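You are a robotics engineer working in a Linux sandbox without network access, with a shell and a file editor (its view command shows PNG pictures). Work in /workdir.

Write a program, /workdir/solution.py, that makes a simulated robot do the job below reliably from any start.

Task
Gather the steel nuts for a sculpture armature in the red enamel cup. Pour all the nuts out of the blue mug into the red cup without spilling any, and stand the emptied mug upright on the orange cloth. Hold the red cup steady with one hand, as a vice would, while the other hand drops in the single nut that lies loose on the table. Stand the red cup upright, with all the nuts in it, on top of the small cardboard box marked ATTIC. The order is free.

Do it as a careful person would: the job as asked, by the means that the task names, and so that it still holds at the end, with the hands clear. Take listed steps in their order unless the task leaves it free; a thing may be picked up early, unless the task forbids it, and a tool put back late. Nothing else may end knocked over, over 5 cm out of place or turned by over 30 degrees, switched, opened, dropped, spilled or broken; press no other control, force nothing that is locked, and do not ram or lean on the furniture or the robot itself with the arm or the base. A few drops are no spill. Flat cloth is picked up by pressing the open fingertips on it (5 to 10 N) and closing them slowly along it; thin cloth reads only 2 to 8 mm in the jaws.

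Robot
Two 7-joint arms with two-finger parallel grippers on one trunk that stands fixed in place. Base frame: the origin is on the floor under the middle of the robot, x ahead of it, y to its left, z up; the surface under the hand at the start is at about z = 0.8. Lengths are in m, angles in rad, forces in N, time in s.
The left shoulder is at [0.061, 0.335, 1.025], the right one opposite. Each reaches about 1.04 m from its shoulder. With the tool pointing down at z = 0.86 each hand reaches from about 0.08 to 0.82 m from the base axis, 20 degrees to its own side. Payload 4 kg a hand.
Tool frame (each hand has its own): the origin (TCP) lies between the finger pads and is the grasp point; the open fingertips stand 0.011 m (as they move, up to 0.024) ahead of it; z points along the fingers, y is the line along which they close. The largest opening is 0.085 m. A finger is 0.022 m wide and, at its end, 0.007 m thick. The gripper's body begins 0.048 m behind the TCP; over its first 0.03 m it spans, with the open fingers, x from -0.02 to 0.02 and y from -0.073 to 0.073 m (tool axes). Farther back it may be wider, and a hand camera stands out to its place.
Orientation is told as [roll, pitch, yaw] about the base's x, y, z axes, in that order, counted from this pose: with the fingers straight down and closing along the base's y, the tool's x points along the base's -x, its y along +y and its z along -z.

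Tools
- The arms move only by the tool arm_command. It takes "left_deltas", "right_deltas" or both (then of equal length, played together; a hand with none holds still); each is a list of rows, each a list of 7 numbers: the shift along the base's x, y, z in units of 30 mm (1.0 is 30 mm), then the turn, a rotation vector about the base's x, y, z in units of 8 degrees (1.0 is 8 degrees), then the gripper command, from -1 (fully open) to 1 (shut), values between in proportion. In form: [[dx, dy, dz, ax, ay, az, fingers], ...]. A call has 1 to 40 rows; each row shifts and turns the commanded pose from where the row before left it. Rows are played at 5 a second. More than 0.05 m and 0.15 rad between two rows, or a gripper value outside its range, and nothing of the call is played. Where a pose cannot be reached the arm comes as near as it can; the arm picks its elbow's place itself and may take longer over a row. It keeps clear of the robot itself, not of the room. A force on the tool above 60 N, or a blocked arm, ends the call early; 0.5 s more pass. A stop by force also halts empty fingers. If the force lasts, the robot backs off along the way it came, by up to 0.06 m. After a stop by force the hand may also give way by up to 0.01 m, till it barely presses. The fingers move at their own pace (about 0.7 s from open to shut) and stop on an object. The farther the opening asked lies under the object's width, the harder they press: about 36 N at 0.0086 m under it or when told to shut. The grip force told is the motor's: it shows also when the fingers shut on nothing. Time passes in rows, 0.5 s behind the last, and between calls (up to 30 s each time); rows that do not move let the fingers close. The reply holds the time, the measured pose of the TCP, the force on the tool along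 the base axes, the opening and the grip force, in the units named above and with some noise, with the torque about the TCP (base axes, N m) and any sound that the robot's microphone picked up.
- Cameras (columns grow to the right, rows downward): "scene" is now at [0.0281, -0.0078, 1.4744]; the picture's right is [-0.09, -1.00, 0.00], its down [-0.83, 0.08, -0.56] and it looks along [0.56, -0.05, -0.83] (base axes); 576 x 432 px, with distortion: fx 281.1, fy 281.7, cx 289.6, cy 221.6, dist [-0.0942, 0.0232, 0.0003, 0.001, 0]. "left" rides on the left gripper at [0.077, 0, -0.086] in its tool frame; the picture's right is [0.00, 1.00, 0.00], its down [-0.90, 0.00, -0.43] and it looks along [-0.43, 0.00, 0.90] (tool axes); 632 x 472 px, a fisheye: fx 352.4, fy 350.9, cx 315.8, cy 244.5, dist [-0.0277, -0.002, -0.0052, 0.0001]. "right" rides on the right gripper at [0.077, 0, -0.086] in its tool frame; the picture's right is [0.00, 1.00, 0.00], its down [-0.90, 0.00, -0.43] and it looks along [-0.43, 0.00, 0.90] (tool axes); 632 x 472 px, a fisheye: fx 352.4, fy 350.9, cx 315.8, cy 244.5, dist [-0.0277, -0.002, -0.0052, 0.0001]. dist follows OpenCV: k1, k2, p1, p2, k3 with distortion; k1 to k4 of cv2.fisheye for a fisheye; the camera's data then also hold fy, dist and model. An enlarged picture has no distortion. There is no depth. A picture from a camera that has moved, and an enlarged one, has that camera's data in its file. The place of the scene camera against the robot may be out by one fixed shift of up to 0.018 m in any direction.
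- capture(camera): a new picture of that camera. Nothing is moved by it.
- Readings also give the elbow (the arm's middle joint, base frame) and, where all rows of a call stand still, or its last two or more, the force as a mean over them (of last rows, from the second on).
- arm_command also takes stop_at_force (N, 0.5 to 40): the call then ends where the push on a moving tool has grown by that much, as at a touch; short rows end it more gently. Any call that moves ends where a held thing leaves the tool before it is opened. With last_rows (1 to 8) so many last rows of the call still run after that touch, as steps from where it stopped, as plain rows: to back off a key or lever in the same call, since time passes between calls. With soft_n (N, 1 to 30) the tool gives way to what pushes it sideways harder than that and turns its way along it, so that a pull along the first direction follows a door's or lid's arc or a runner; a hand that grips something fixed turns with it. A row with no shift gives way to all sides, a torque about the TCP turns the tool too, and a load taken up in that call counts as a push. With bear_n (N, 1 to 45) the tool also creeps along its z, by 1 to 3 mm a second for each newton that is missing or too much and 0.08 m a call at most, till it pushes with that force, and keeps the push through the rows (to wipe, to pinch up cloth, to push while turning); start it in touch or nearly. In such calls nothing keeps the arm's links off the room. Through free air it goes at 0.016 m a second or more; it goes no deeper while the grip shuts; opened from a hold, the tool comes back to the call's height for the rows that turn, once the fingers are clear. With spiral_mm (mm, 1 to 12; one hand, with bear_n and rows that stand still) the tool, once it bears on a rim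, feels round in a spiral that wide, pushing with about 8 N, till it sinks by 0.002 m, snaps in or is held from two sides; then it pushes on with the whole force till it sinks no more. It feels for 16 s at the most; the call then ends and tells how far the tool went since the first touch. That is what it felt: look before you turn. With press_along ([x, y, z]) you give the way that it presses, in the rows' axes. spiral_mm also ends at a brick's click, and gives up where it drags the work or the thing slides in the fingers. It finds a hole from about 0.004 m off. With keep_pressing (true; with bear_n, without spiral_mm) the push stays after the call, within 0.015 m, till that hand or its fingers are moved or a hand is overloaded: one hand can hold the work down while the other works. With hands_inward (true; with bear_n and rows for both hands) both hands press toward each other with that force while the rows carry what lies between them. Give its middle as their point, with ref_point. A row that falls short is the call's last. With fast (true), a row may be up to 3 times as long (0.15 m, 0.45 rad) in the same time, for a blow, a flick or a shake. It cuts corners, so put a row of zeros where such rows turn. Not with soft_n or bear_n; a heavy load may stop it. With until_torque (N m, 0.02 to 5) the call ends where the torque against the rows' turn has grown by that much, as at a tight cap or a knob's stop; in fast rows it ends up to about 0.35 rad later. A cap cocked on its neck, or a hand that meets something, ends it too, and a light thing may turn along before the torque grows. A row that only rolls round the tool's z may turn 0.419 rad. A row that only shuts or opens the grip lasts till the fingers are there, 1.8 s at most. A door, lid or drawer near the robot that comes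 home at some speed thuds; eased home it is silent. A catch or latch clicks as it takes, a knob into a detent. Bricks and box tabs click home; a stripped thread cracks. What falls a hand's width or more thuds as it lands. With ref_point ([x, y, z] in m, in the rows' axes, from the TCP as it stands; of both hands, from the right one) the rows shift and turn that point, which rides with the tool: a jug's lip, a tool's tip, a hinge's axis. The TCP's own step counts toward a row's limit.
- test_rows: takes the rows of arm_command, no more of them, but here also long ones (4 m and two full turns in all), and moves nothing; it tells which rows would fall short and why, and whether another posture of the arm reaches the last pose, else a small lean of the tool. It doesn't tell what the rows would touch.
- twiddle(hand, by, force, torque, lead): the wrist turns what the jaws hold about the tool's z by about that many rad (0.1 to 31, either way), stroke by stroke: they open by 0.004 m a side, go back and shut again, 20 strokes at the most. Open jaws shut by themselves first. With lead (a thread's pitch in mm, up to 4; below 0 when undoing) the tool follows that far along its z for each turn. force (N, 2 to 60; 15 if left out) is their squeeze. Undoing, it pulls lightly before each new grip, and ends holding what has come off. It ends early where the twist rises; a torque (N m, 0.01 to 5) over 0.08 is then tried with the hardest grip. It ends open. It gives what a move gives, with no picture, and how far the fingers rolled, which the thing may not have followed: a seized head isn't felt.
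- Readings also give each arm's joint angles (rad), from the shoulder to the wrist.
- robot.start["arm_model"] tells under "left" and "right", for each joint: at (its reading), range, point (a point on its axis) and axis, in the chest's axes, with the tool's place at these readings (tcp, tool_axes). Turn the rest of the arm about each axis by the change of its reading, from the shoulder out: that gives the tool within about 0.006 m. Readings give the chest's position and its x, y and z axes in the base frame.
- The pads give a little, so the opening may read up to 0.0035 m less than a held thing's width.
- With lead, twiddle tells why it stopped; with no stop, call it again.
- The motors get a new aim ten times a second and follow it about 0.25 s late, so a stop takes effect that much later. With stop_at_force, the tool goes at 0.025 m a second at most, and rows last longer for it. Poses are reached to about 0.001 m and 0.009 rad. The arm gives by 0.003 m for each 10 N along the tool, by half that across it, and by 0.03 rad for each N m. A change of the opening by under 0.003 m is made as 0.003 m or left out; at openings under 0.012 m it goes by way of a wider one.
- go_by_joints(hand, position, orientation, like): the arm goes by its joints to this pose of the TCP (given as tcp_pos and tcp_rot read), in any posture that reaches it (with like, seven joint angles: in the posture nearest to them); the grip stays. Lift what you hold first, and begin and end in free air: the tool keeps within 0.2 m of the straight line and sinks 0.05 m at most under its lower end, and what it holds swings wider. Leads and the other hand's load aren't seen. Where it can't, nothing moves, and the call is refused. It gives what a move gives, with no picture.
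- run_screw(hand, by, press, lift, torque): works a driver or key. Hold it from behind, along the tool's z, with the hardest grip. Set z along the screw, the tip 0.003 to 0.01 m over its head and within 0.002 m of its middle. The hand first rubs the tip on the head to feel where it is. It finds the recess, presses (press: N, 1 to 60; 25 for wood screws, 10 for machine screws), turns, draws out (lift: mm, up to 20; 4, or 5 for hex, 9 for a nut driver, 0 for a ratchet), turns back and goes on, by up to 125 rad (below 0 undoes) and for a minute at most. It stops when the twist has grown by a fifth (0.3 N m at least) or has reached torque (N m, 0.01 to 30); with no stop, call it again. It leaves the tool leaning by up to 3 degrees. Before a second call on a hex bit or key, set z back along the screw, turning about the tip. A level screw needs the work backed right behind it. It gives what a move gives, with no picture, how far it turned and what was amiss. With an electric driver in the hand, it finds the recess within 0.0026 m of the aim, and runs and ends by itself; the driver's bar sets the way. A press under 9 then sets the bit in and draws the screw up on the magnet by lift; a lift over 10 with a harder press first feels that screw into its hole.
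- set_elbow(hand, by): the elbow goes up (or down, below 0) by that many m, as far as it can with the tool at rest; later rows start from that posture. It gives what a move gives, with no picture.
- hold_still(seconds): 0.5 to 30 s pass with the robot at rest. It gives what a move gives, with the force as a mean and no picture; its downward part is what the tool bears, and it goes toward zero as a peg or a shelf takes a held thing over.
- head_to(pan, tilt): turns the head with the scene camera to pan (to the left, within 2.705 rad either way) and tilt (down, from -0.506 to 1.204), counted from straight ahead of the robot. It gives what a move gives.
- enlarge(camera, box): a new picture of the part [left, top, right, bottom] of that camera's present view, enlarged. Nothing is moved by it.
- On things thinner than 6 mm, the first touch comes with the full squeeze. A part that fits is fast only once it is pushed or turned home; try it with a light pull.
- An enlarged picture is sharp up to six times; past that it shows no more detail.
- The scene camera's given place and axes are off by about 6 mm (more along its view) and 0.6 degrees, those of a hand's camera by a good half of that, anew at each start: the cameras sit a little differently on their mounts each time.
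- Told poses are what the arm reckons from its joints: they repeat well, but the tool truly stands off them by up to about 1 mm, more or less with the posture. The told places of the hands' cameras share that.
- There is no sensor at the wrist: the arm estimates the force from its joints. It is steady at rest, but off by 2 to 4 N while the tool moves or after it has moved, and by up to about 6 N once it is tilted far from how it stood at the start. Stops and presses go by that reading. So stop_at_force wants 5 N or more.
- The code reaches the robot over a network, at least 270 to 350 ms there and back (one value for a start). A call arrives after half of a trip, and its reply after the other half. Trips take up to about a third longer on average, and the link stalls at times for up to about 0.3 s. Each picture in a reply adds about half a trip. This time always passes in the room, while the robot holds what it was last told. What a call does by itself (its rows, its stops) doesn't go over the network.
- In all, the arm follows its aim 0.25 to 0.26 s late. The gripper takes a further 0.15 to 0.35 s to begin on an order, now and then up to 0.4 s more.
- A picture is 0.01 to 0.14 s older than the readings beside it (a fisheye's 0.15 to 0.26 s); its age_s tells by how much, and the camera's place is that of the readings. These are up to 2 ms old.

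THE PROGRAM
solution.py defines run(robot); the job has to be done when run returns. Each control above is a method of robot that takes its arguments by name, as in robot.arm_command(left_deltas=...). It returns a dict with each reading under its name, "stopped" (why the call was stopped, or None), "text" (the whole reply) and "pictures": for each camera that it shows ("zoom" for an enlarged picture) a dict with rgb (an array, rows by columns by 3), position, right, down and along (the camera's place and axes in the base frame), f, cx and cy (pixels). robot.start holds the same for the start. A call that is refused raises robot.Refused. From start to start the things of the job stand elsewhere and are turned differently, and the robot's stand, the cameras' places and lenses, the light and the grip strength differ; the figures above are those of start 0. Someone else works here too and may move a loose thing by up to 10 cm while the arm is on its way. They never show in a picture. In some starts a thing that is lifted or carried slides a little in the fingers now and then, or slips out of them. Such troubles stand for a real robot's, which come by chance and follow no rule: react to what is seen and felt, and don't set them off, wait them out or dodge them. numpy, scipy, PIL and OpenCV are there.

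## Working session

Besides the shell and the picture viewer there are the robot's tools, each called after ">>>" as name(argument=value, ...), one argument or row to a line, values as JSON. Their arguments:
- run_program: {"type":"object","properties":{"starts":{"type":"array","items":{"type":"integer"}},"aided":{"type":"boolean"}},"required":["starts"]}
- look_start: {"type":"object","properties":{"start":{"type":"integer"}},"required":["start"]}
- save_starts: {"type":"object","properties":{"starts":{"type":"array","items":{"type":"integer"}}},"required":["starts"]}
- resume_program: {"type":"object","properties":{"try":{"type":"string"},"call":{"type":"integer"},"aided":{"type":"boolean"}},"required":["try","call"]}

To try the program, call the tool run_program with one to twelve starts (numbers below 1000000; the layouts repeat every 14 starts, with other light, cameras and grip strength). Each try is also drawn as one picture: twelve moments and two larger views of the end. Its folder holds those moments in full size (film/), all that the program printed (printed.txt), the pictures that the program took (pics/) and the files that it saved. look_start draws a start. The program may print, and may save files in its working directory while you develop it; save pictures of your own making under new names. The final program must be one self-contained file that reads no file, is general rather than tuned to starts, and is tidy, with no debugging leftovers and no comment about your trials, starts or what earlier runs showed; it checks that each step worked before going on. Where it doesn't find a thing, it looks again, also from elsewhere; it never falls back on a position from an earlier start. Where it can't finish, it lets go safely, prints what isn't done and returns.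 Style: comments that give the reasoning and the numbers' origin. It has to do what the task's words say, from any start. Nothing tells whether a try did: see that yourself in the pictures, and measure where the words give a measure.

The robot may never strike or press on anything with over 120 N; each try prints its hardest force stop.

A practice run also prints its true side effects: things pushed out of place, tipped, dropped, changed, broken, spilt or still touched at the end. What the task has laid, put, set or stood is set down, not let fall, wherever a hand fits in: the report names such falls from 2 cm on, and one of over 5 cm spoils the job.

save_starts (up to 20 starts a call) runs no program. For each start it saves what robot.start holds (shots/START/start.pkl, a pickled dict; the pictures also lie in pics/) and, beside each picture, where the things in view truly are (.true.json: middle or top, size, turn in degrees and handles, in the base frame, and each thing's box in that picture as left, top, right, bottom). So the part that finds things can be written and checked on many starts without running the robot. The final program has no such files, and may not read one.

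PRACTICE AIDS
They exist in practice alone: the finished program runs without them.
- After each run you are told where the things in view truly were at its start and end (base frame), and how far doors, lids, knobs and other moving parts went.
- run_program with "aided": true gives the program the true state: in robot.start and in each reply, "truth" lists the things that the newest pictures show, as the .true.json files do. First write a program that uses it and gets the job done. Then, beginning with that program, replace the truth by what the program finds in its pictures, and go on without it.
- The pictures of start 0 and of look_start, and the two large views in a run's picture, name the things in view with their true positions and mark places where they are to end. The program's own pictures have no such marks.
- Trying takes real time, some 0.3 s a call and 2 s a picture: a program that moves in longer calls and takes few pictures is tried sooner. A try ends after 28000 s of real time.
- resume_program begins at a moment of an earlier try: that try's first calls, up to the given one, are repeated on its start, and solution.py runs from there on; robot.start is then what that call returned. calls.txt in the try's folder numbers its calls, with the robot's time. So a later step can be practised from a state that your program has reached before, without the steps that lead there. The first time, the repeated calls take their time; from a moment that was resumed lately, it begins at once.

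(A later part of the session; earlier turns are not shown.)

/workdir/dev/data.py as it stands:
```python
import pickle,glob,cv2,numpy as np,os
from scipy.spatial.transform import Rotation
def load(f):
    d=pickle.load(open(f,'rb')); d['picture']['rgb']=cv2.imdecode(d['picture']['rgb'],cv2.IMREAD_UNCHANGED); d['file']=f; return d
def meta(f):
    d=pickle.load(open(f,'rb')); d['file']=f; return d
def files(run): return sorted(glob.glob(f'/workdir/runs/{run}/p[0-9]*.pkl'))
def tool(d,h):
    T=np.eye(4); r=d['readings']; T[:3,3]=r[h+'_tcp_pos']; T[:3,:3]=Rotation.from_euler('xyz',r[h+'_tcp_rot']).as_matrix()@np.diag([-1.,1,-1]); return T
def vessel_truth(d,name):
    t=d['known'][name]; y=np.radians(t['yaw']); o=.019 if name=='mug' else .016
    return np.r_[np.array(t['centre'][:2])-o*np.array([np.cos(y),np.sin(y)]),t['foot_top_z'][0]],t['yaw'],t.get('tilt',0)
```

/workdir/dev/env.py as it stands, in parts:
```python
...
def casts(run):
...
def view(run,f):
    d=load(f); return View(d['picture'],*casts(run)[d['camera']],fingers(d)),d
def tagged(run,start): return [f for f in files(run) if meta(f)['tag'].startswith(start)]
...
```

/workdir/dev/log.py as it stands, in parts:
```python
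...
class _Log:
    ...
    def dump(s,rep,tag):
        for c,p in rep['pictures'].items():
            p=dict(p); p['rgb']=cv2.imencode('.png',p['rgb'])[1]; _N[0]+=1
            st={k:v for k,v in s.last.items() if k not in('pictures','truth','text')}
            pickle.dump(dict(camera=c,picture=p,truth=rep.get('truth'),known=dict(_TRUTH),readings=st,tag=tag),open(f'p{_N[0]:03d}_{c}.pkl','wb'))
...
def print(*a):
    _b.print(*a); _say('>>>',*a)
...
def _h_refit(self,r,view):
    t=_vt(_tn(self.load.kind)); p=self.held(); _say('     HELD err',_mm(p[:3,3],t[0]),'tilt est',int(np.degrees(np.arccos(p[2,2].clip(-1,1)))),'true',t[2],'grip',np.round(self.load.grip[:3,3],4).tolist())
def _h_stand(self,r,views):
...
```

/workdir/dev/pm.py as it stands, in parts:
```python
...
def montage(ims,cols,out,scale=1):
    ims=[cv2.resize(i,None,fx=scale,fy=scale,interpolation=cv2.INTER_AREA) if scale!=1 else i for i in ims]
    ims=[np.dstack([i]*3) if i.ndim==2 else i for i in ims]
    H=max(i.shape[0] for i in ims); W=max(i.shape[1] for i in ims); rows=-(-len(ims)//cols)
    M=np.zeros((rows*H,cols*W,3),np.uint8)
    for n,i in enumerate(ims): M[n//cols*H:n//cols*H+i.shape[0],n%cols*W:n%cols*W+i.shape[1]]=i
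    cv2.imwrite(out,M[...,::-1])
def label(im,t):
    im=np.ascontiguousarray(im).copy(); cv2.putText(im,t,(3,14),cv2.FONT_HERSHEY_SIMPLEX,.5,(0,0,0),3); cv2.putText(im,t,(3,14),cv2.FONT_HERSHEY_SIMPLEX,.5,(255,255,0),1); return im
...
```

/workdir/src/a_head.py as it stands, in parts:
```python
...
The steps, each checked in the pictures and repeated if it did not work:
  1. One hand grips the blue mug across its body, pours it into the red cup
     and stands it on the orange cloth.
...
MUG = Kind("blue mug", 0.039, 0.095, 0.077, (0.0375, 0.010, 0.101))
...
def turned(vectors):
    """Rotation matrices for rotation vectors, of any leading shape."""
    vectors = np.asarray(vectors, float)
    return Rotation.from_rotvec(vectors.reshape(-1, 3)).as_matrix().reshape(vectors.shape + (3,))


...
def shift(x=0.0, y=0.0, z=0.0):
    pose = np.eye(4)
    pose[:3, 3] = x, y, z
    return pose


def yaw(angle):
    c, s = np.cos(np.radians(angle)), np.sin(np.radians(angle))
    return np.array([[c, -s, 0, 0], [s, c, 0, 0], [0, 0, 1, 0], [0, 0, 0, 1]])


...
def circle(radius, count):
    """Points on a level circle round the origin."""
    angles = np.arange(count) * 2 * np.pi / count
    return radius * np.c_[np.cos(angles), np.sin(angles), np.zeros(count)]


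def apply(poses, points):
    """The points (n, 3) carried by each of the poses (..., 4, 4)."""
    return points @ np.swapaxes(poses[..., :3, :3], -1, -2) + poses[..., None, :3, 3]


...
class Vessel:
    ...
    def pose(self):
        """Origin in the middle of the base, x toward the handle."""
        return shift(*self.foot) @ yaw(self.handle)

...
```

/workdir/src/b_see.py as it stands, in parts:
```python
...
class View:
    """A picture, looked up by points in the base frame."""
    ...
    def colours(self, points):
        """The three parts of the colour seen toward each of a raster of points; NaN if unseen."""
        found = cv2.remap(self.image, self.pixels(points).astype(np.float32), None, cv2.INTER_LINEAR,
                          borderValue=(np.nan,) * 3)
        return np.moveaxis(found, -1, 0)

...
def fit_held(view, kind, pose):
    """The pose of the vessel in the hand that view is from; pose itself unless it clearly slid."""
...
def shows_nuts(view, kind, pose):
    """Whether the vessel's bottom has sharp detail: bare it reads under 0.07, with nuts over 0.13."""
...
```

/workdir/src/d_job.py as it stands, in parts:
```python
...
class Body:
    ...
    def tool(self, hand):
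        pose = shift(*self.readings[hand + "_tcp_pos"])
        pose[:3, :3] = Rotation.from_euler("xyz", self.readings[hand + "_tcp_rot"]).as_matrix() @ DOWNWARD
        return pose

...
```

```bash
cd /workdir; for r in runs/008*; do echo == $r; grep -E "EST|HELD|GOAL|SURVEY|>>>|SHIFTED|hook|REFUSED|TEST" $r/log.txt | awk '{$1=$1};1' | sed -e 's/ grip .*//' -e 's/handle /h/' -e 's/err //' -e 's/tilt est/t/' -e 's/blue mug/M/g' -e 's/red cup/C/g' -e "s/SURVEY missing \[\] boxes \['ATTIC', 'CELLAR'\]/\nS/" -e 's/EST //' -e 's/, /,/g' | tr '\n' ';' | cut -c1-1500; echo; done
```

```text
== runs/008_start28
;S {'M': [-2,0,0],'C': [3,-1,0]} nuts [[0.48,-0.059,0.8]];M [-1,1,0] h0;M [0,0,0] h0;M [0,1,0] h0;M [0,-1,0] h0;HELD [0,-1,0] t 0 true 0;C [1,0,0] h1;>>> Setback: the right hand did not get there: stopped in row 7 (right hand): the held thing left the tool; the commanded pose is now the measured one;;S {'M': [-1,-2,0],'C': [3,-1,0]} nuts [[0.48,-0.06,0.8]];M [-1,1,0] h-3;M [-1,0,0] h-3;M [-1,1,0] h-3;M [0,-1,0] h-3;HELD [0,-1,0] t 0 true 0;C [1,0,0] h1;HELD [0,0,1] t 0 true 0;C [1,0,0] h1;HELD [23,31,68] t 59 true 60;C [-1,0,0] h1;HELD [1,46,87] t 95 true 93;C [-1,0,0] h1;HELD [0,-1,4] t 0 true 2;HELD [0,-1,4] t 0 true 2;GOAL [1,-2];HELD [-1,0,3] t 0 true 3;GOAL [1,6];HELD [-1,0,3] t 0 true 2;GOAL [1,6];;S {'M': [0,0,-1],'C': [3,-1,0]} nuts [[0.481,-0.06,0.8]];C [4,-2,0] h1;C [0,0,0] h1;C [0,-1,0] h1;C [0,-2,0] h1;C [0,-1,1] h7;;S {'M': [-1,0,-1],'C': [2,0,0]} nuts [];C [0,1,0] h-6;C [0,0,0] h-6;C [1,0,0] h-6;C [0,-2,2] h-5;HELD [0,-3,2] t 0 true 2;GOAL [-1,1];HELD [2,-2,9] t 1 true 6;GOAL [-1,1];HELD [0,-4,6] t 3 true 5;GOAL [-1,1];;S {'M': [-1,0,-1],'C': [5,2,0]} nuts [];>>> All steps are done.;

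== runs/008_start29
;S {'M': [-1,-4,0],'C': [0,0,0]} nuts [[0.678,0.026,0.8],[0.461,0.382,0.8]];M [-2,0,0] h0;M [-1,-1,0] h0;M [-1,0,0] h0;M [-2,0,0] h0;HELD [-2,0,0] t 0 true 0;C [-1,3,0] h0;HELD [-2,1,-1] t 0 true 0;C [-2,2,0] h0;HELD [37,13,62] t 60 true 60;C [-1,0,0] h0;HELD [23,42,79] t 94 true 95;C [0,1,0] h0;HELD [-2,1,0] t 0 true 0;HELD [-2,1,0] t 0 true 0;GOAL [9,4];HELD [-1,1,-1] t 0 true 0;GOAL [5,4];HELD [0,3,0] t 0 true 0;GOAL [5,4];;S {'M': [-2,-3,-1],'C': [0,0,0]} nuts [[0.678,0.026,0.8]];>>> Setback: the nut is out of sight;;S {'M': [-3,-3,-1],'C': [0,0,0]} nuts [[0.643,0.062,0.8],[0.46,0.385,0.8]];C [1,0,0] h0;C [0,1,0] h0;C [1,1,0] h0;C [1,0,0] h0;C [1,0,0] h2;;S {'M': [-3,-3,-1],'C': [0,0,0]} nuts [[0.459,0.387,0.8]];>>> Setback: the nut is out of sight;;S {'M': [-3,-3,-1],'C': [0,0,0]} nuts [[0.459,0.387,0.8]];>>> Setback: the nut is out of sight;;S {'M': [-3,-3,-1],'C': [0,0,0]} nuts [];C [0,0,0] h3;C [0,1,0] h3;C [0,2,0] h3;C [1,2,0] h4;HELD [1,2,0] t 0 true 0;GOAL [-5,-8];HELD [5,0,7] t 4 true 6;GOAL [-5,-4];HELD [3,2,3] t 0 true 2;GOAL [-1,0];;S {'M': [-3,-3,-1],'C': [2,-1,0]} nuts [];>>> All steps are done.;

== runs/008_start30
;S {'M': [2,1,0],'C': [1,0,0]} nuts [[0.326,-0.075,0.8]];M [0,2,0] h0;M [1,1,0] h0;M [1,1,0] h0;M [1,-1,0] h0;HELD [1,0,0] t 0 true 0;C [-1,2,0] h-4;HELD [-1,-1,-1] t 0 true 0;C [2,0,0] h-4;HELD [-37,-14,71] t 59 true 60;C [2,-1,0] h-4;HELD [-48,7,89] t 94 true 95;C [1,-3,0] h-4;HELD [0,0,0] t 0 true 0;HELD [0,0,0] t 0 true 0;GOAL [9,-8];HELD [0,-1,0] t 0 true 0;GOAL [9,4];HELD [0,-1,0] t 0 true 0;GOAL [9,-4];;S {'M': [3,-1,-1],'C': [1,0,0]} nuts [[0.327,-0.075,0.8]];C [1,-3,0] h-4;C [-1,3,0] h-4;C [0,3,0] h-4;C [-1,2,0] h-4;C [-1,0,0] h-5;;S {'M': [3,-2,-1],'C': [2,0,0]} nuts [];C [1,3,0] h-5;C [2,2,0] h-5;C [2,2,0] h-5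;C [1,1,0] h-7;HELD [1,1,0] t 0 true 0;GOAL [7,-1];HELD [-2,-1,8] t 4 true 5;GOAL [7,-1];HELD [0,3,5] t 0 true 3;GOAL [-1,3];;S {'M': [3,-2,-1],'C': [7,-2,0]} nuts [];>>> All steps are done.;

== runs/008_start31
;S {'M': [-2,5,0],'C': [1,-1,0]} nuts [[0.577,-0.026,0.8]];M [-1,3,0] h0;M [-1,1,0] h0;M [0,1,0] h0;M [0,0,0] h0;HELD [0,0,0] t 0 true 0;C [2,3,0] h-1;HELD [0,-1,0] t 0 true 0;C [2,0,0] h-1;HELD [-36,15,71] t 59 true 59;C [2,-1,0] h-1;HELD [-23,41,90] t 95 true 95;C [2,-2,0] h-1;HELD [-1,0,0] t 0 true 1;HELD [-1,0,0] t 0 true 1;GOAL [3,-4];HELD [-1,-3,0] t 0 true 0;GOAL [-1,-8];HELD [0,0,0] t 0 true 0;GOAL [-1,-8];;S {'M': [2,5,-1],'C': [1,0,0]} nuts [[0.576,-0.025,0.8]];C [0,-1,0] h-1;C [0,2,0] h-1;C [1,0,0] h-1;C [1,-1,0] h-1;C [2,-2,0] h2;;S {'M': [1,5,-1],'C': [1,-1,0]} nuts [];C [3,0,0] h3;C [2,-2,0] h3;C [2,-3,0] h3;C [3,-2,1] h6;HELD [3,-2,1] t 0 true 1;GOAL [2,11];HELD [-1,-4,9] t 5 true 6;GOAL [2,11];HELD [3,-2,2] t 0 true 1;GOAL [6,11];;S {'M': [1,5,-1],'C': [5,-1,0]} nuts [];>>> All steps are done.;

== runs/008_start32
;S {'M': [-1,3,0],'C': [-1,3,0]} nuts [[0.553,-0.035,0.8],[0.804,0.517,0.8]];M [0,2,0] h0;M [0,0,0] h0;M [-1,1,0] h0;M [-1,1,0] h0;HELD [-1,1,0] t 0 true 0;C [-1,6,0] h0;HELD [-2,1,0] t 0 true 0;C [0,4,0] h0;HELD [-39,-11,70] t 60 true 60;C [1,2,0] h0;HELD [-46,13,89] t 94 true 95;C [0,1,0] h0;HELD [-2,0,1] t 0 true 1;HELD [-2,0,1] t 0 true 1;GOAL [15,-16];HELD [1,0,3] t 0 true 1;GOAL [15,-20];HELD [1,1,1] t 0 true 0;GOAL [11,-20];;S {'M': [5,4,-1],'C': [-2,4,0]} nuts [[0.553,-0.032,0.8],[0.804,0.517,0.8]];C [-1,-1,0] h-1;C [-2,4,0] h-1;C [-2,4,0] h-1;C [-2,3,0] h-1;C [-2,2,0] h0;;S {'M': [5,4,-1],'C': [-1,5,0]} nuts [];C [0,-1,0] h1;C [0,0,0] h1;C [0,0,0] h1;C [-1,1,0] h3;HELD [-1,1,0] t 0 true 0;GOAL [3,16];HELD [3,0,5] t 4 true 6;GOAL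 [3,16];HELD [1,2,2] t 0 true 2;GOAL [-1,0];;S {'M': [5,4,-1],'C': [5,-2,0]} nuts [];>>> All steps are done.;

== runs/008_start33
;S {'M': [-1,2,0],'C': [-2,1,0]} nuts [[0.526,0.023,0.8]];M [0,2,0] h0;M [0,0,0] h0;M [0,1,0] h0;M [0,-1,0] h0;HELD [0,-1,0] t 0 true 0;C [-3,4,0] h-5;HELD [1,-1,0] t 0 true 0;C [0,2,0] h-5;HELD [-40,-5,63] t 59 true 60;C [1,1,0] h-5;HELD [-46,14,80] t 94 true 93;C [-1,0,0] h-5;HELD [2,-2,4] t 0 true 5;HELD [2,-3,4] t 0 true 5;GOAL [3,0];HELD [-3,-3,2] t 1 true 1;GOAL [3,4];HELD [-2,-2,2] t 0 true 2;GOAL [3,4];;S {'M': [1,3,-1],'C': [-2,1,0]} nuts [[0.526,0.023,0.8]];C [-4,1,0] h-5;C [-1,3,0] h-5;C [-2,2,0] h-5;C [-2,1,0] h-5;C [-2,1,0] h-2;;S {'M': [1,3,-1],'C': [-1,2,0]} nuts [];C [-2,0,0] h-1;C [-1,0,0] h-1;C [-2,1,0] h-1;C [-1,0,0] h-1;HELD [-1,0,0] t 0 true 0;GOAL [2,10];HELD [6,-1,13] t 10 true 11;GOAL [2,10];HELD [-1,1,2] t 0 true 1;>>> Setback: the place for the C is out of sight;HELD [-1,0,2] t 0 true 1;>>> Setback: the place for the C is out of sight;;S {'M': [1,3,-1],'C': [-1,1,0]} nuts [];C [-1,3,0] h3;C [-2,2,0] h3;C [-2,2,0] h3;C [-3,2,0] h-2;HELD [-3,2,0] t 0 true 0;GOAL [2,10];HELD [1,-2,9] t 4 true 7;GOAL [2,10];HELD [-3,-1,4] t 0 true 3;GOAL [2,6];;S {'M': [1,3,-1],'C': [1,-1,0]} nuts [];>>> All steps are done.;

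== runs/008_start34
;S {'M': [-1,0,0],'C': [4,-3,0]} nuts [[0.533,0.037,0.8]];M [-1,0,0] h0;M [0,-1,0] h0;M [0,-1,0] h0;M [1,-2,0] h0;HELD [1,-2,0] t 0 true 0;C [1,2,0] h4;HELD [0,-2,2] t 0 true 1;C [0,-1,0] h4;HELD [34,22,55] t 60 true 60;C [0,-4,0] h4;HELD [18,42,70] t 94 true 93;C [1,-3,0] h4;HELD [-1,-9,9] t 0 true 9;HELD [-1,-9,9] t 0 true 9;C [0,0,0] h4;HELD [0,-9,9] t 0 true 9;C [0,-1,0] h4;HELD [40,17,56] t 60 true 53;C [0,-4,0] h4;HELD [22,40,73] t 95 true 88;C [2,-3,0] h4;HELD [0,-10,7] t 0 true 9;HELD [0,-10,7] t 0 true 9;C [0,-1,0] h4;HELD [0,-10,8] t 0 true 9;C [0,-1,0] h4;HELD [41,14,61] t 59 true 51;C [0,-4,0] h4;HELD [24,34,79] t 95 true 86;C [2,-3,0] h4;HELD [-6,-17,19] t 2 true 18;HELD [-6,-17,19] t 2 true 18;GOAL [13,-6];HELD [-12,4,18] t 0 true 16;GOAL [5,-2];HELD [-12,4,18] t 0 true 17;GOAL [5,-2];;S {'M': [2,-1,-1],'C': [4,-2,0]} nuts [[0.534,0.036,0.8]];C [1,0,0] h4;C [2,0,0] h4;C [3,-2,0] h4;C [4,-3,0] h4;C [5,-2,0] h7;;S {'M': [2,0,-1],'C': [5,-2,0]} nuts [];C [5,-2,0] h7;C [5,-3,0] h7;C [6,-4,0] h7;C [6,-4,0] h10;HELD [6,-4,1] t 0 true 1;GOAL [4,7];HELD [2,-5,10] t 5 true 6;GOAL [4,7];HELD [5,-2,4] t 0 true 2;GOAL [0,3];;S {'M': [2,0,-1],'C': [9,-3,0]} nuts [];>>> Not done: pour all the nuts out of the mug;

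== runs/008_start35
;S {'M': [0,4,0],'C': [4,5,0]} nuts [[0.326,-0.032,0.8]];M [0,2,0] h0;M [1,0,0] h0;M [0,0,0] h0;M [0,-2,0] h0;HELD [0,-2,0] t 0 true 0;C [2,2,0] h4;HELD [-1,-1,2] t 0 true 1;C [2,1,0] h4;HELD [-28,22,76] t 59 true 59;C [1,1,0] h4;HELD [-16,42,93] t 95 true 94;C [-1,1,0] h4;HELD [-1,-2,4] t 0 true 1;HELD [-1,-2,4] t 0 true 1;GOAL [11,2];HELD [-1,-3,4] t 0 true 1;GOAL [11,-2];HELD [16,-7,13] t 8 true 3;GOAL [11,-2];;S {'M': [2,3,-1],'C': [5,4,0]} nuts [[0.325,-0.032,0.8]];C [5,1,0] h4;C [1,4,0] h4;C [2,3,0] h4;C [2,3,0] h4;C [2,3,0] h4;;S {'M': [3,2,-1],'C': [4,3,0]} nuts [];C [0,2,0] h4;C [0,2,0] h4;C [0,2,0] h4;C [1,4,0] h8;HELD [1,4,0] t 0 true 0;GOAL [4,8];HELD [5,3,5] t 4 true 6;GOAL [4,8];HELD [3,4,1] t 0 true 2;>>> Setback: the place for the C is out of sight;HELD [3,4,2] t 0 true 2;>>> Setback: the place for the C is out of sight;;S {'M': [3,3,-1],'C': [4,4,0]} nuts [];C [0,3,0] h7;C [-1,3,0] h7;C [-1,3,0] h7;C [0,3,0] h9;HELD [0,3,0] t 0 true 1;GOAL [4,8];HELD [3,2,4] t 4 true 5;GOAL [4,8];HELD [2,4,0] t 0 true 1;>>> Setback: the place for the C is out of sight;HELD [2,4,1] t 0 true 1;>>> Setback: the place for the C is out of sight;;S {'M': [3,3,-1],'C': [4,4,0]} nuts [];C [0,2,0] h-4;C [0,2,0] h-4;C [-1,2,0] h-4;C [1,3,0] h-5;HELD [1,3,0] t 0 true 1;GOAL [4,8];HELD [1,6,4] t 4 true 6;GOAL [4,8];HELD [0,3,1] t 0 true 3;>>> Setback: the place for the C is out of sight;HELD [6,5,1] t 4 true 3;>>> Setback: the place for the C is out of sight;;S {'M': [3,3,-1],'C': [4,4,0

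== runs/008_start36
;S {'M': [0,2,0],'C': [-1,3,0]} nuts [[0.604,0.103,0.8]];M [0,2,0] h0;M [1,-1,0] h0;M [1,0,0] h0;M [0,-1,0] h0;HELD [0,-1,0] t 0 true 0;C [-2,2,0] h-5;HELD [1,-1,0] t 0 true 0;C [-1,1,0] h-5;HELD [33,24,64] t 59 true 60;C [-2,-1,0] h-5;HELD [17,44,82] t 95 true 95;C [-1,1,0] h-5;HELD [1,0,1] t 0 true 0;HELD [1,-1,1] t 0 true 0;GOAL [3,-10];HELD [-1,-1,0] t 0 true 0;GOAL [-5,6];HELD [-1,-1,0] t 0 true 0;GOAL [-1,6];;S {'M': [2,1,-1],'C': [-1,3,0]} nuts [[0.604,0.104,0.8]];>>> Setback: the nut is not where it was;;S {'M': [2,1,-1],'C': [-1,3,0]} nuts [[0.538,0.084,0.8]];C [1,-1,0] h-5;C [-2,4,0] h-5;C [-3,3,0] h-5;C [-3,3,0] h-5;C [-3,3,0] h-2;;S {'M': [2,1,-1],'C': [-1,4,0]} nuts [];C [0,5,0] h1;C [-1,5,0] h1;C [-1,5,0] h1;C [-1,5,1] h3;HELD [-1,5,1] t 0 true 1;GOAL [4,12];HELD [0,0,6] t 3 true 5;GOAL [4,12];HELD [-4,-1,1] t 0 true 2;GOAL [4,8];;S {'M': [2,1,-1],'C': [3,-5,0]} nuts [];>>> All steps are done.;

== runs/008_start37
;S {'M': [-1,4,0],'C': [1,3,0]} nuts [[0.595,0.013,0.8]];M [-3,3,0] h0;M [-1,1,0] h0;M [-1,1,0] h0;M [0,1,0] h0;HELD [0,1,0] t 0 true 0;C [-4,8,0] h-2 BIG;HELD [-1,1,0] t 0 true 0;C [-4,1,0] h-2;HELD [31,26,62] t 59 true 60;C [-11,-2,0] h-2 BIG;HELD [16,45,81] t 95 true 95;C [0,-2,0] h-2;HELD [-1,1,0] t 0 true 0;HELD [-1,1,0] t 0 true 0;GOAL [7,-6];HELD [-1,0,1] t 0 true 0;GOAL [7,-2];HELD [0,1,0] t 0 true 0;GOAL [7,-2];;S {'M': [1,3,-1],'C': [0,3,0]} nuts [[0.595,0.013,0.8]];C [2,-2,0] h-2;C [-1,1,0] h-2;C [-1,-1,0] h-2;C [0,-2,0] h-2;C [0,-2,0] h4;;S {'M': [0,5,-1],'C': [-2,6,0]} nuts [];C [-1,2,0] h5;C [-1,1,0] h5;C [-1,0,0] h5;C [-1,-1,0] h8;HELD [-1,-1,0] t 0 true 0;GOAL [6,13];HELD [-3,-3,8] t 4 true 6;GOAL [6,13];HELD [1,2,5] t 0 true 4;GOAL [2,1];;S {'M': [1,6,-1],'C': [9,5,0]} nuts [];>>> All steps are done.;

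== runs/008_start38
;S {'M': [0,0,0],'C': [-2,0,0]} nuts [[0.537,-0.092,0.8]];M [-2,1,0] h0;M [-1,-1,0] h0;M [-1,0,0] h0;M [-1,1,0] h0;HELD [-1,1,0] t 0 true 0;C [-2,3,0] h0;HELD [-2,2,0] t 0 true 0;C [-4,0,0] h0;HELD [32,24,49] t 59 true 60;C [-4,-1,0] h0;HELD [18,44,65] t 94 true 94;C [-2,0,0] h0;HELD [-1,0,1] t 0 true 1;HELD [-1,0,1] t 0 true 1;GOAL [-1,-10];HELD [-2,1,1] t 0 true 1;GOAL [7,-10];HELD [0,2,1] t 0 true 1;GOAL [-1,-6];;S {'M': [1,-1,-1],'C': [-2,1,0]} nuts [[0.537,-0.092,0.8]];C [-1,-2,0] h0;C [-1,2,0] h0;C [-1,1,0] h0;C [-1,-1,0] h0;C [0,0,0] h5;;S {'M': [1,-1,-1],'C': [-1,1,0]} nuts [];C [1,2,0] h5;C [0,2,0] h5;C [-1,2,0] h5;C [-2,0,1] h3;HELD [-2,0,1] t 0 true 1;GOAL [-1,3];HELD [-4,-2,10] t 0 true 5;GOAL [-1,3];HELD [-4,-3,9] t 0 true 5;GOAL [-1,-1];;S {'M': [1,-1,-1],'C': [2,-4,0]} nuts [];>>> All steps are done.;

== runs/008_start39
;S {'M': [0,1,0],'C': [6,-2,0]} nuts [[0.571,0.081,0.8]];M [1,1,0] h0;M [1,-2,0] h0;M [1,-1,0] h0;M [-1,-1,0] h0;HELD [-1,-1,0] t 0 true 0;C [2,2,0] h-4;>>> Setback: the right hand did not get there: stopped in row 9 (right hand): the held thing left the tool; the commanded pose is now the measured one;;S {'M': [0,2,0],'C': [7,-3,0]} nuts [[0.571,0.081,0.8]];M [1,1,0] h-3;M [1,-1,0] h-3;M [1,-1,0] h-3;M [1,-2,0] h-3;HELD [1,-2,0] t 0 true 0;C [2,1,0] h-4;HELD [1,0,3] t 0 true 0;C [1,0,0] h-4;HELD [38,15,67] t 57 true 58;C [1,-1,0] h-4;HELD [23,43,90] t 95 true 95;C [3,0,0] h-4;HELD [3,-3,-1] t 0 true 0;HELD [3,-3,-1] t 0 true 0;GOAL [9,-6];HELD [-1,-2,0] t 0 true 1;GOAL [9,-2];HELD [0,-2,0] t 0 true 1;GOAL [9,-2];;S {'M': [4,0,-1],'C': [6,-2,0]} nuts [[0.57,0.081,0.8]];C [8,-4,0] h-3 BIG;C [2,5,0] h-3;C [2,4,0] h-3;C [2,3,0] h-3;C [2,1,1] h-8;;S {'M': [3,1,-1],'C': [5,-2,0]} nuts [];C [1,5,0] h-7;C [2,4,0] h-7;C [2,3,0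] h-7;C [2,2,1] h-11;HELD [3,2,1] t 0 true 1;GOAL [3,5];HELD [0,-1,7] t 5 true 5;GOAL [3,5];HELD [1,3,3] t 0 true 3;GOAL [-1,5];;S {'M': [4,0,-1],'C': [12,-3,0]} nuts [];>>> All steps are done.;
```

```bash
cd /workdir; python3 - <<'EOF'
import sys; sys.path.insert(0,'/workdir/dev')
from data import *; from pm import *
F=[f for f in files('008_start34') if meta(f)['camera']=='right' and ('pour' in meta(f)['tag'] or 'stand' in meta(f)['tag'])]
F=[f for f in F if int(os.path.basename(f)[1:4])<70]
ims=[]
for f in F:
    d=load(f); t=d['known']['mug'].get('tilt',0)
    if t<70: ims.append(label(d['picture']['rgb'],os.path.basename(f)[:4]+' '+d['tag'][:14]+f' tilt {t}'))
print(len(ims)); montage([ims[i] for i in (0,1,2,3,6,7,10,11,12,13,14) if i<len(ims)][:12],4,'dev/m.png',.55)
EOF
```

```text
15
```

View /workdir/dev/m.png

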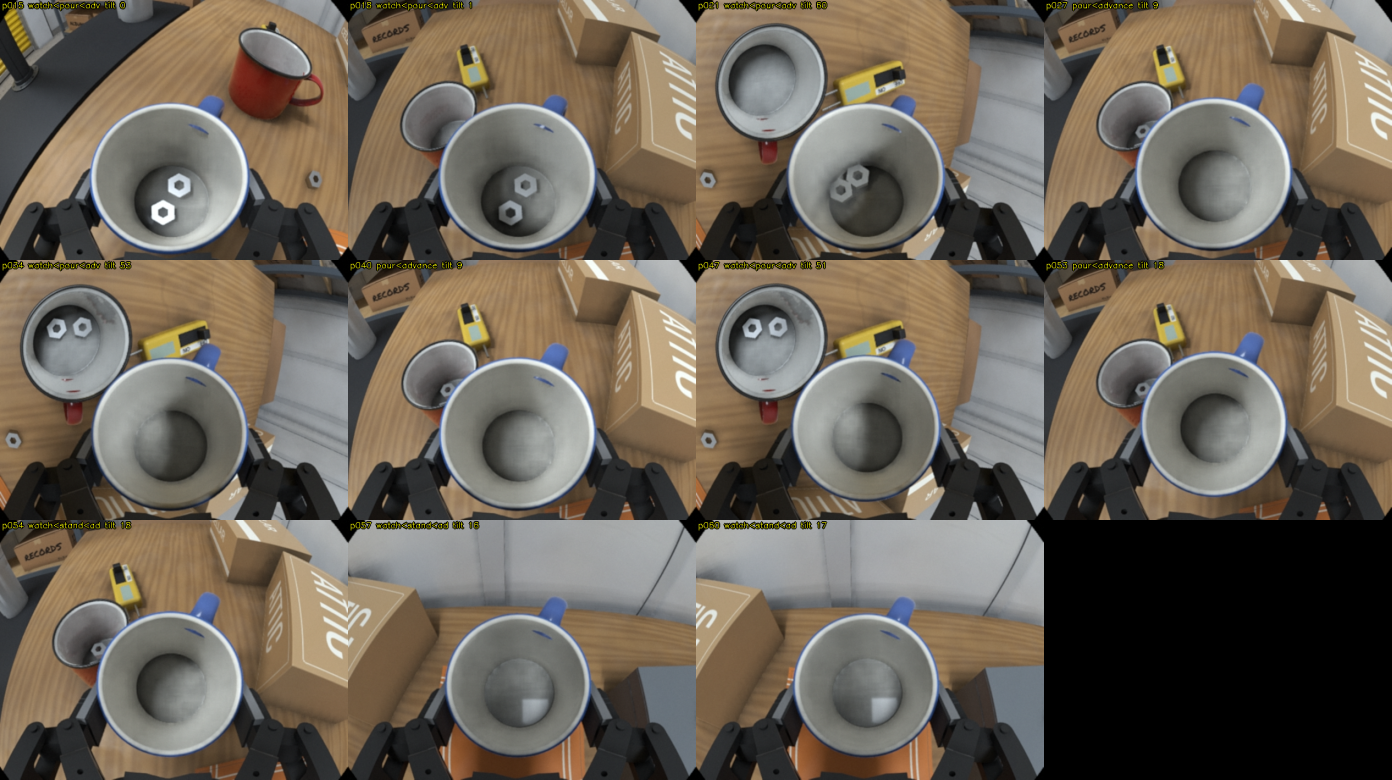

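```bash
cd /workdir; export OMP_NUM_THREADS=1; cat > dev/t34.py <<'EOF'
exec(open('/workdir/dev/env.py').read())
F=[f for f in files('008_start34') if meta(f)['camera']=='right' and ('pour' in meta(f)['tag'] or 'stand' in meta(f)['tag'])]
print(meta(F[-3])['known']['mug'] if 0 else meta(F[14])['known']['mug'])
# geometry of the inner bottom, from upright, standing mugs
for run in ['008_start%d'%i for i in (28,29,30,31,32,33,34,36)]:
    f=[f for f in tagged(run,'watch<pour') if meta(f)['camera']=='right'][0]
    v,d=view(run,f); foot,yw,_=vessel_truth(d,'mug'); best=[]
    for z in np.arange(0.0,.02,.001):
        for r in np.arange(.026,.038,.0005):
            a=v.colours(np.array([circle(r-.001,48),circle(r+.001,48)])+foot+[0,0,z])[2]
            best.append((np.tanh((a[1]-a[0])/.1).mean(),z,r))
    print(run,np.round(max(best),4))
EOF
python3 dev/t34.py
```

```text
{'name': 'mug', 'centre': [0.519, 0.073, 0.893], 'size': [0.116, 0.078, 0.095], 'yaw': 63.0, 'tilt': 18, 'foot_top_z': [0.827, 0.959], 'handles': [[0.543, 0.116, 0.915]]}
008_start28 [0.8672 0.019  0.033 ]
008_start29 [0.478 0.019 0.033]
008_start30 [0.7316 0.019  0.0345]
008_start31 [0.7962 0.019  0.034 ]
008_start32 [0.4688 0.019  0.034 ]
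008_start33 [0.7701 0.019  0.0335]
008_start34 [0.8509 0.019  0.034 ]
008_start36 [0.5008 0.019  0.0345]
```

```bash
cd /workdir; export OMP_NUM_THREADS=1; sed -i -e 's/np.arange(0.0,.02,.001)/np.arange(0.0,.04,.001)/' -e 's/print(run,np.round(max(best),4))/print(run,np.round(max(best),4)); im=d["picture"]["rgb"].copy(); [cv2.circle(im,tuple(p),1,c,-1) for z,r,c in [(*max(best)[1:],(255,0,0)),(.095,.039,(0,255,0)),(.101,.0375,(255,255,0))] for p in v.pixels(circle(r,48)+foot+[0,0,z]).round().astype(int).tolist()]; ims.append(im[150:,130:500])/' -e 's/^# geometry.*/ims=[]/' dev/t34.py; echo "montage(ims,4,'/workdir/dev/m.png')" >> dev/t34.py; python3 dev/t34.py
```

```text
{'name': 'mug', 'centre': [0.519, 0.073, 0.893], 'size': [0.116, 0.078, 0.095], 'yaw': 63.0, 'tilt': 18, 'foot_top_z': [0.827, 0.959], 'handles': [[0.543, 0.116, 0.915]]}
008_start28 [0.8672 0.019  0.033 ]
008_start29 [0.5341 0.023  0.032 ]
008_start30 [0.8106 0.028  0.0325]
008_start31 [0.8458 0.031  0.031 ]
008_start32 [0.5437 0.023  0.034 ]
008_start33 [0.7999 0.026  0.0325]
008_start34 [0.8509 0.019  0.034 ]
008_start36 [0.5183 0.02   0.0345]
```

View /workdir/dev/m.png

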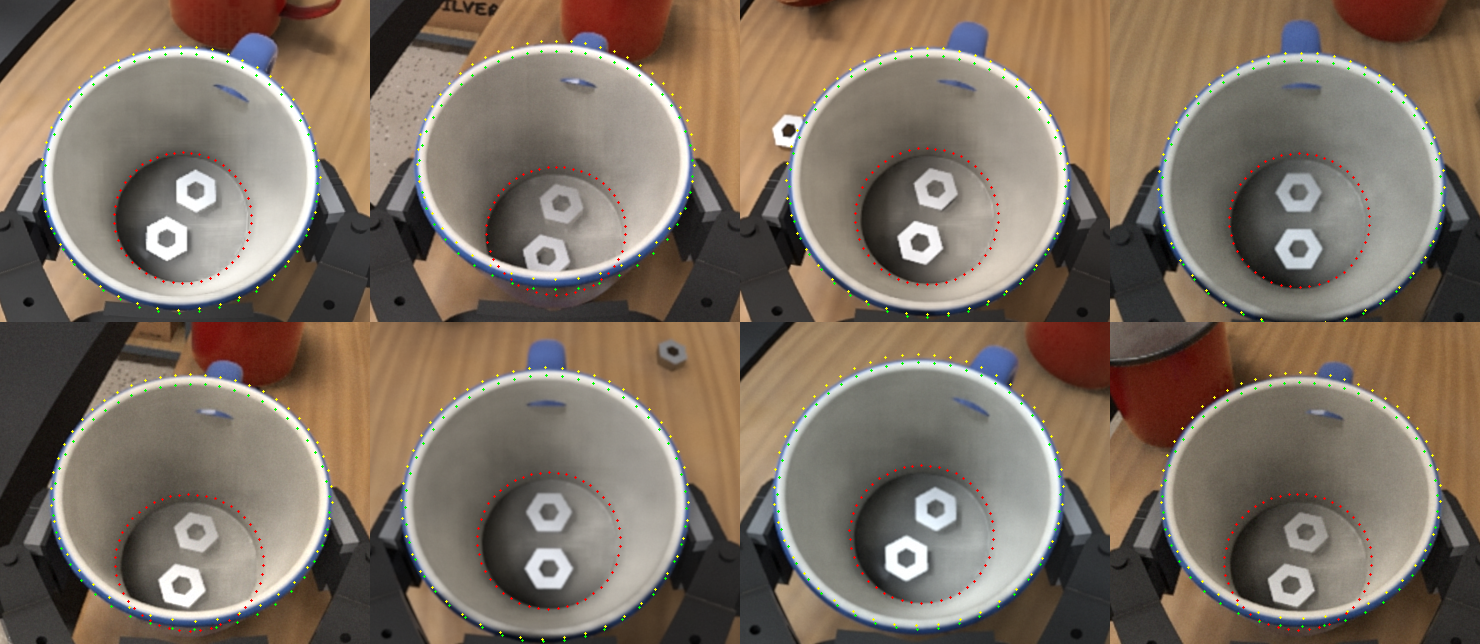

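```bash
cd /workdir; export OMP_NUM_THREADS=1; cat > dev/t34.py <<'EOF'
exec(open('/workdir/dev/env.py').read())
for run in ['008_start%d'%i for i in (28,29,30,31,32,33,34,36)]:
    f=[f for f in tagged(run,'watch<pour') if meta(f)['camera']=='right'][0]
    v,d=view(run,f); foot,yw,_=vessel_truth(d,'mug'); best=[]
    for z in np.arange(0.0,.02,.001):
        for r in np.arange(.029,.038,.0003):
            a=v.colours(np.array([circle(r+k*.0007,72) for k in (-3,-1,1,3)])+foot+[0,0,z])[2]
            e=np.abs(a[2]-a[1]-(a[3]-a[2]+a[1]-a[0])/2)
            best.append((np.tanh(e/.05).mean(),z,r))
    print(run,np.round(max(best),4), np.round(max(b for b in best if abs(b[1]-.007)<1e-4),4), np.median([b[0] for b in best]).round(2))
EOF
python3 dev/t34.py
```

```text
008_start28 [0.9662 0.018  0.0326] [0.8897 0.007  0.0344] 0.63
008_start29 [0.8905 0.016  0.0314] [0.8673 0.007  0.0353] 0.69
008_start30 [0.9593 0.017  0.0326] [0.8849 0.007  0.0344] 0.64
008_start31 [0.9505 0.019  0.0317] [0.8362 0.007  0.0344] 0.68
008_start32 [0.9383 0.019  0.0317] [0.8514 0.007  0.0356] nan
008_start33 [0.9233 0.014  0.0332] [0.8818 0.007  0.035 ] 0.61
008_start34 [0.955  0.005  0.0347] [0.9318 0.007  0.0341] 0.66
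008_start36 [0.9603 0.012  0.0335] [0.8758 0.007  0.0347] 0.77
```

```bash
cd /workdir; export OMP_NUM_THREADS=1; cat > dev/t35.py <<'EOF'
exec(open('/workdir/dev/env.py').read())
out=[]
for run in [os.path.basename(r) for r in sorted(glob.glob('/workdir/runs/00[5-9]*')+glob.glob('/workdir/runs/01*'))]:
    grip=None; seq=[]
    try: c=casts(run)
    except Exception: continue
    if len(c)<3: continue
    for f in files(run):
        d=meta(f); h=d['camera']
        if h=='scene' or 'mug' not in d['known']: continue
        if not .07<d['readings'][h+'_finger_gap']<.083 or d['readings'][h+'_gripper_force']<10: continue
        foot,yw,tilt=vessel_truth(d,'mug')
        if tilt==0 and foot[2]<.8006 and (grip is None or 'clamp' in d['tag']):
            grip=np.linalg.inv(tool(d,h))@shift(*foot)@yaw(yw); seq=[]; out.append((run,c[h],grip,seq))
        if grip is not None: seq.append(f)
pickle.dump(out,open('/workdir/dev/heldmug.pkl','wb')); print(len(out),sum(len(o[3]) for o in out))
EOF
python3 dev/t35.py
cat > dev/t36.py <<'EOF'
exec(open('/workdir/dev/env.py').read())
def bottom_edges(view, poses, scale=1):
    rings=np.array([circle(.033*scale+k*.0007,96) for k in (-3,-1,1,3)])+[0,0,.015]
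    pts=apply(poses,rings.reshape(-1,3)); a=np.nan_to_num(view.colours(pts)[2]).reshape(len(poses),4,-1)
    e=np.abs(ndimage.uniform_filter1d(a[:,2]-a[:,1]-(a[:,3]-a[:,2]+a[:,1]-a[:,0])/2,9,mode='wrap'))
    eye=np.einsum('ni,nij->nj',view.origin-poses[:,:3,3],poses[:,:3,:3])[:,None]
    at=rings[1]+(eye-rings[1])*(.08/(eye[...,2:]-.015)); vis=np.linalg.norm(at[...,:2],axis=-1)<.032
    return (np.tanh(e/.06)*vis).sum(1)/(vis.sum(1)+8)
def fit_bottom(view,pose):
    rim=pose[:3,3]+pose[:3,2]*MUG.height
    T=np.array(list(product(np.arange(-20,20.1,.75),np.arange(-3,3.1,.75),np.arange(-.009,.0091,.003))))
    R=turned(np.radians(T[:,:1])*view.axes[0]+np.radians(T[:,1:2])*np.cross(pose[:3,2],view.axes[0]))
    P=np.tile(np.eye(4),(len(T),1,1)); P[:,:3,:3]=R@pose[:3,:3]; P[:,:3,3]=rim-P[:,:3,2]*MUG.height
    Q=P.copy(); Q[:,:3,3]+=T[:,2:]*(rim-view.origin)/np.linalg.norm(rim-view.origin)
    s=bottom_edges(view,Q); n=s.argmax()
    return P[n],s[n],s[np.abs(T[:,0]-T[n,0])>4].max(),T[n]
ims=[]
for run,c,grip,seq in pickle.load(open('/workdir/dev/heldmug.pkl','rb'))[int(sys.argv[1])::2]:
    o=[]
    for f in seq:
        d=load(f); T=tool(d,d['camera']); pose=T@grip; t=d['known']['mug']
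        if pose[2,2]<.34: continue
        v=View(d['picture'],*c); p1=fit_held(v,MUG,pose); p2,s,s2,x=fit_bottom(v,p1); grip=np.linalg.inv(T)@p2
        e=np.linalg.norm((p2@[.019,0,.0475,1])[:3]-t['centre']); est=np.degrees(np.arccos(p2[2,2].clip(-1,1)))
        o.append(f"{est:.0f}/{t.get('tilt',0)} e{e*1000:.0f} {s:.2f}-{s2:.2f}{'*' if p1 is not pose else ''}{'N' if est<30 and shows_nuts(v,MUG,p2) else ''}")
    print(run[2:],'|'.join(o))
EOF
time (python3 dev/t36.py 0 > /tmp/o0 & python3 dev/t36.py 1 > /tmp/o1; wait) 2>&1 | tail -3; cat /tmp/o0 /tmp/o1
```

```text
40 323
5_start1 1/0 e1 0.82-0.44N|2/0 e1 0.83-0.43N|61/60 e1 0.72-0.43|2/3 e1 0.82-0.40|3/3 e4 0.79-0.51*|3/3 e4 0.86-0.51|2/2 e5 0.78-0.49
5_start3 2/0 e2 0.83-0.54N|1/0 e1 0.78-0.58N|60/60 e1 0.84-0.66*|1/0 e4 0.81-0.43|1/0 e3 0.83-0.42|3/0 e5 0.41-0.32*|1/0 e3 0.80-0.44*
6_start11 1/0 e1 0.84-0.39N|1/0 e1 0.83-0.32N|61/60 e0 0.70-0.41|1/0 e1 0.83-0.32|1/0 e1 0.78-0.37|1/0 e1 0.79-0.36|0/0 e1 0.81-0.37
6_start13 2/0 e2 0.84-0.45N|2/0 e1 0.86-0.41N|59/60 e1 0.81-0.59|1/0 e1 0.79-0.35|2/0 e1 0.84-0.37|2/1 e3 0.84-0.37|1/0 e4 0.77-0.37*
6_start5 0/0 e1 0.84-0.50N
6_start6 0/0 e1 0.81-0.42N|1/0 e1 0.84-0.44N|60/60 e1 0.86-0.62|1/0 e1 0.82-0.38|1/0 e1 0.83-0.44|1/0 e1 0.85-0.46|0/0 e1 0.83-0.46
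6_start8 1/0 e1 0.83-0.53N|1/0 e1 0.85-0.55N|62/60 e2 0.83-0.65|2/0 e2 0.84-0.40|2/0 e4 0.82-0.40|2/1 e3 0.84-0.41|2/1 e2 0.84-0.39
7_start14 1/0 e1 0.77-0.43N|1/0 e0 0.79-0.52N|59/60 e1 0.71-0.58|0/0 e1 0.75-0.37|0/0 e1 0.77-0.42|0/0 e1 0.77-0.42|0/0 e1 0.76-0.41
7_start16 1/0 e1 0.84-0.54N|2/0 e1 0.83-0.54N|58/59 e2 0.90-0.68|3/0 e2 0.85-0.50|2/0 e3 0.84-0.51|2/1 e4 0.85-0.48|2/0 e3 0.86-0.55
7_start18 1/0 e1 0.86-0.46N|2/0 e2 0.86-0.50N|60/60 e1 0.84-0.62|3/5 e2 0.86-0.51|4/5 e1 0.85-0.48|5/5 e1 0.83-0.53|2/4 e1 0.82-0.46
7_start21 1/0 e1 0.87-0.47N|1/0 e1 0.85-0.46N|59/60 e2 0.83-0.66|1/1 e2 0.86-0.47|0/0 e1 0.82-0.43|0/1 e1 0.83-0.47|1/0 e1 0.86-0.44
7_start24 1/0 e1 0.84-0.50N|1/0 e1 0.84-0.49N|61/60 e3 0.79-0.53|0/0 e0 0.80-0.41|0/0 e1 0.84-0.45|0/0 e1 0.80-0.45|0/0 e0 0.85-0.45
7_start26 1/0 e1 0.87-0.48N|0/0 e1 0.87-0.50N|58/58 e2 0.87-0.56|10/8 e3 0.85-0.38|9/8 e4 0.87-0.36|10/8 e4 0.85-0.37|6/4 e4 0.87-0.43
8_start28 1/0 e1 0.86-0.52N|1/0 e1 0.87-0.54N
8_start29 1/0 e1 0.86-0.40N|1/0 e1 0.85-0.37N|1/0 e0 0.84-0.41N|60/60 e1 0.71-0.50|1/0 e1 0.83-0.35|1/0 e1 0.83-0.35|1/0 e1 0.79-0.40|1/0 e2 0.83-0.41
8_start31 0/0 e1 0.84-0.46N|1/0 e1 0.83-0.50N|0/0 e0 0.88-0.45N|59/60 e1 0.87-0.64|0/1 e1 0.81-0.39|1/1 e1 0.80-0.37|1/0 e2 0.84-0.47|1/0 e1 0.85-0.47
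8_start33 1/0 e1 0.82-0.48N|1/0 e1 0.85-0.45N|0/0 e1 0.83-0.52N|60/60 e0 0.89-0.60|5/5 e2 0.78-0.29|5/5 e1 0.77-0.32|2/1 e1 0.76-0.42*|3/2 e1 0.80-0.41
8_start35 1/0 e1 0.82-0.45N|1/0 e1 0.82-0.44N|2/1 e2 0.80-0.46N|60/59 e4 0.85-0.57|1/1 e4 0.83-0.43|1/1 e4 0.78-0.41|1/1 e4 0.83-0.45|2/3 e7 0.73-0.49
8_start37 0/0 e0 0.83-0.47N|1/0 e1 0.81-0.49N|1/0 e1 0.80-0.47N|59/60 e1 0.86-0.58|1/0 e2 0.79-0.43|0/0 e1 0.81-0.45|0/0 e0 0.82-0.44|0/0 e1 0.85-0.45
8_start39 2/0 e2 0.82-0.48N|1/0 e1 0.82-0.47N
5_start2 1/0 e1 0.85-0.54N|1/0 e1 0.85-0.51N|60/60 e1 0.87-0.64|0/0 e1 0.83-0.43|1/0 e1 0.85-0.45|1/0 e1 0.85-0.45|1/0 e0 0.80-0.42
6_start10 2/0 e1 0.87-0.57N|2/0 e1 0.85-0.53N|61/60 e1 0.83-0.61|3/4 e1 0.85-0.45|5/3 e2 0.81-0.47|4/4 e1 0.87-0.50|4/3 e1 0.84-0.44
6_start12 0/0 e0 0.84-0.51N|0/0 e1 0.82-0.53N|60/60 e0 0.83-0.66|1/0 e1 0.83-0.37|0/0 e0 0.82-0.47|1/1 e0 0.84-0.42|0/0 e1 0.76-0.43
6_start4 1/0 e1 0.85-0.45N|1/0 e2 0.86-0.44N|61/60 e2 0.84-0.63|2/0 e2 0.79-0.40|2/0 e2 0.85-0.39|2/1 e2 0.47-0.28*|0/0 e3 0.75-0.37*
6_start5 1/0 e1 0.81-0.45N|1/0 e1 0.82-0.51N|60/60 e0 0.75-0.53|1/2 e2 0.80-0.36|1/2 e2 0.80-0.38|1/2 e1 0.77-0.40|0/1 e2 0.78-0.38
6_start7 1/0 e1 0.81-0.50N|1/0 e1 0.82-0.39N|60/60 e1 0.77-0.54|1/0 e2 0.81-0.40|1/0 e1 0.78-0.36|1/0 e1 0.81-0.38|2/0 e2 0.79-0.36
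6_start9 1/0 e1 0.86-0.42N|1/0 e2 0.87-0.45N|61/60 e1 0.84-0.58|1/0 e1 0.87-0.41|1/0 e1 0.83-0.38|1/0 e1 0.80-0.39|1/0 e1 0.80-0.39
7_start15 2/0 e2 0.82-0.42N|2/0 e2 0.81-0.36N|61/60 e2 0.70-0.42|1/0 e1 0.72-0.31|1/0 e1 0.80-0.35|0/0 e1 0.81-0.34|1/0 e1 0.76-0.32
7_start17 1/0 e1 0.86-0.41N|1/0 e1 0.83-0.51N|60/59 e2 0.85-0.75|0/0 e1 0.83-0.37|2/0 e2 0.80-0.41|2/0 e3 0.80-0.31*|1/1 e4 0.84-0.38*
7_start19 0/0 e1 0.84-0.48N|1/0 e1 0.84-0.50N|60/60 e0 0.86-0.61|1/1 e3 0.86-0.39|1/0 e3 0.81-0.46|1/0 e3 0.80-0.47|0/0 e3 0.80-0.50
7_start22 1/0 e1 0.86-0.49N|1/0 e1 0.83-0.47N|59/60 e1 0.84-0.70|0/0 e1 0.86-0.46|1/0 e1 0.78-0.49|1/1 e1 0.86-0.51|0/0 e1 0.80-0.45
7_start25 2/0 e1 0.86-0.47N|1/1 e1 0.82-0.43N|60/60 e1 0.77-0.51|1/0 e1 0.81-0.43|1/0 e0 0.86-0.41|1/1 e1 0.86-0.42|1/0 e1 0.82-0.41
7_start27 1/0 e1 0.86-0.50N|1/0 e1 0.86-0.54N|60/60 e1 0.80-0.70|1/0 e2 0.85-0.43|2/0 e1 0.82-0.45|1/0 e1 0.84-0.50|1/0 e1 0.85-0.42
8_start28 0/0 e1 0.83-0.51N|0/0 e1 0.84-0.52N|1/0 e2 0.83-0.50N|61/60 e3 0.88-0.62|2/2 e2 0.80-0.42|0/2 e3 0.81-0.45|1/3 e2 0.86-0.41|0/2 e2 0.86-0.42
8_start30 1/0 e1 0.88-0.49N|0/0 e1 0.85-0.48N|1/0 e1 0.88-0.53N|60/60 e1 0.90-0.62|2/0 e1 0.87-0.41|2/0 e2 0.86-0.42|0/0 e0 0.84-0.39|0/0 e1 0.87-0.45
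8_start32 1/0 e1 0.83-0.44N|1/0 e1 0.83-0.43N|1/0 e1 0.82-0.48N|60/60 e0 0.82-0.65|0/1 e1 0.81-0.43|1/1 e1 0.81-0.45|2/1 e2 0.80-0.42|1/0 e2 0.80-0.43
8_start34 1/0 e1 0.85-0.50N|1/0 e1 0.83-0.48N|2/1 e3 0.79-0.47N|59/60 e2 0.87-0.59|8/9 e2 0.76-0.33|9/9 e2 0.78-0.34|9/9 e2 0.79-0.31|55/53 e1 0.81-0.43|8/9 e3 0.78-0.36|8/9 e3 0.77-0.35|8/9 e3 0.76-0.37|51/51 e8 0.78-0.40|17/18 e4 0.74-0.32*|17/18 e4 0.76-0.33|17/16 e3 0.84-0.32*|17/17 e2 0.86-0.32
8_start36 1/0 e1 0.83-0.56N|1/0 e1 0.85-0.45N|2/0 e2 0.85-0.47N|60/60 e1 0.80-0.65|1/0 e2 0.86-0.45|0/0 e1 0.82-0.44|0/0 e1 0.76-0.49|0/0 e1 0.81-0.46
8_start38 1/0 e1 0.86-0.60N|1/0 e1 0.86-0.57N|2/0 e1 0.85-0.51N|60/60 e0 0.82-0.59|1/1 e0 0.82-0.38|1/1 e1 0.82-0.42|1/1 e1 0.79-0.41|2/1 e3 0.49-0.31*
8_start39 3/0 e2 0.81-0.42N|1/0 e1 0.79-0.37N|1/0 e3 0.82-0.50*N|59/58 e4 0.72-0.46|2/0 e5 0.81-0.39|1/0 e5 0.75-0.36|2/1 e3 0.77-0.41|2/1 e3 0.72-0.43
real	4m15.222s
user	4m30.880s
sys	2m58.508s
```

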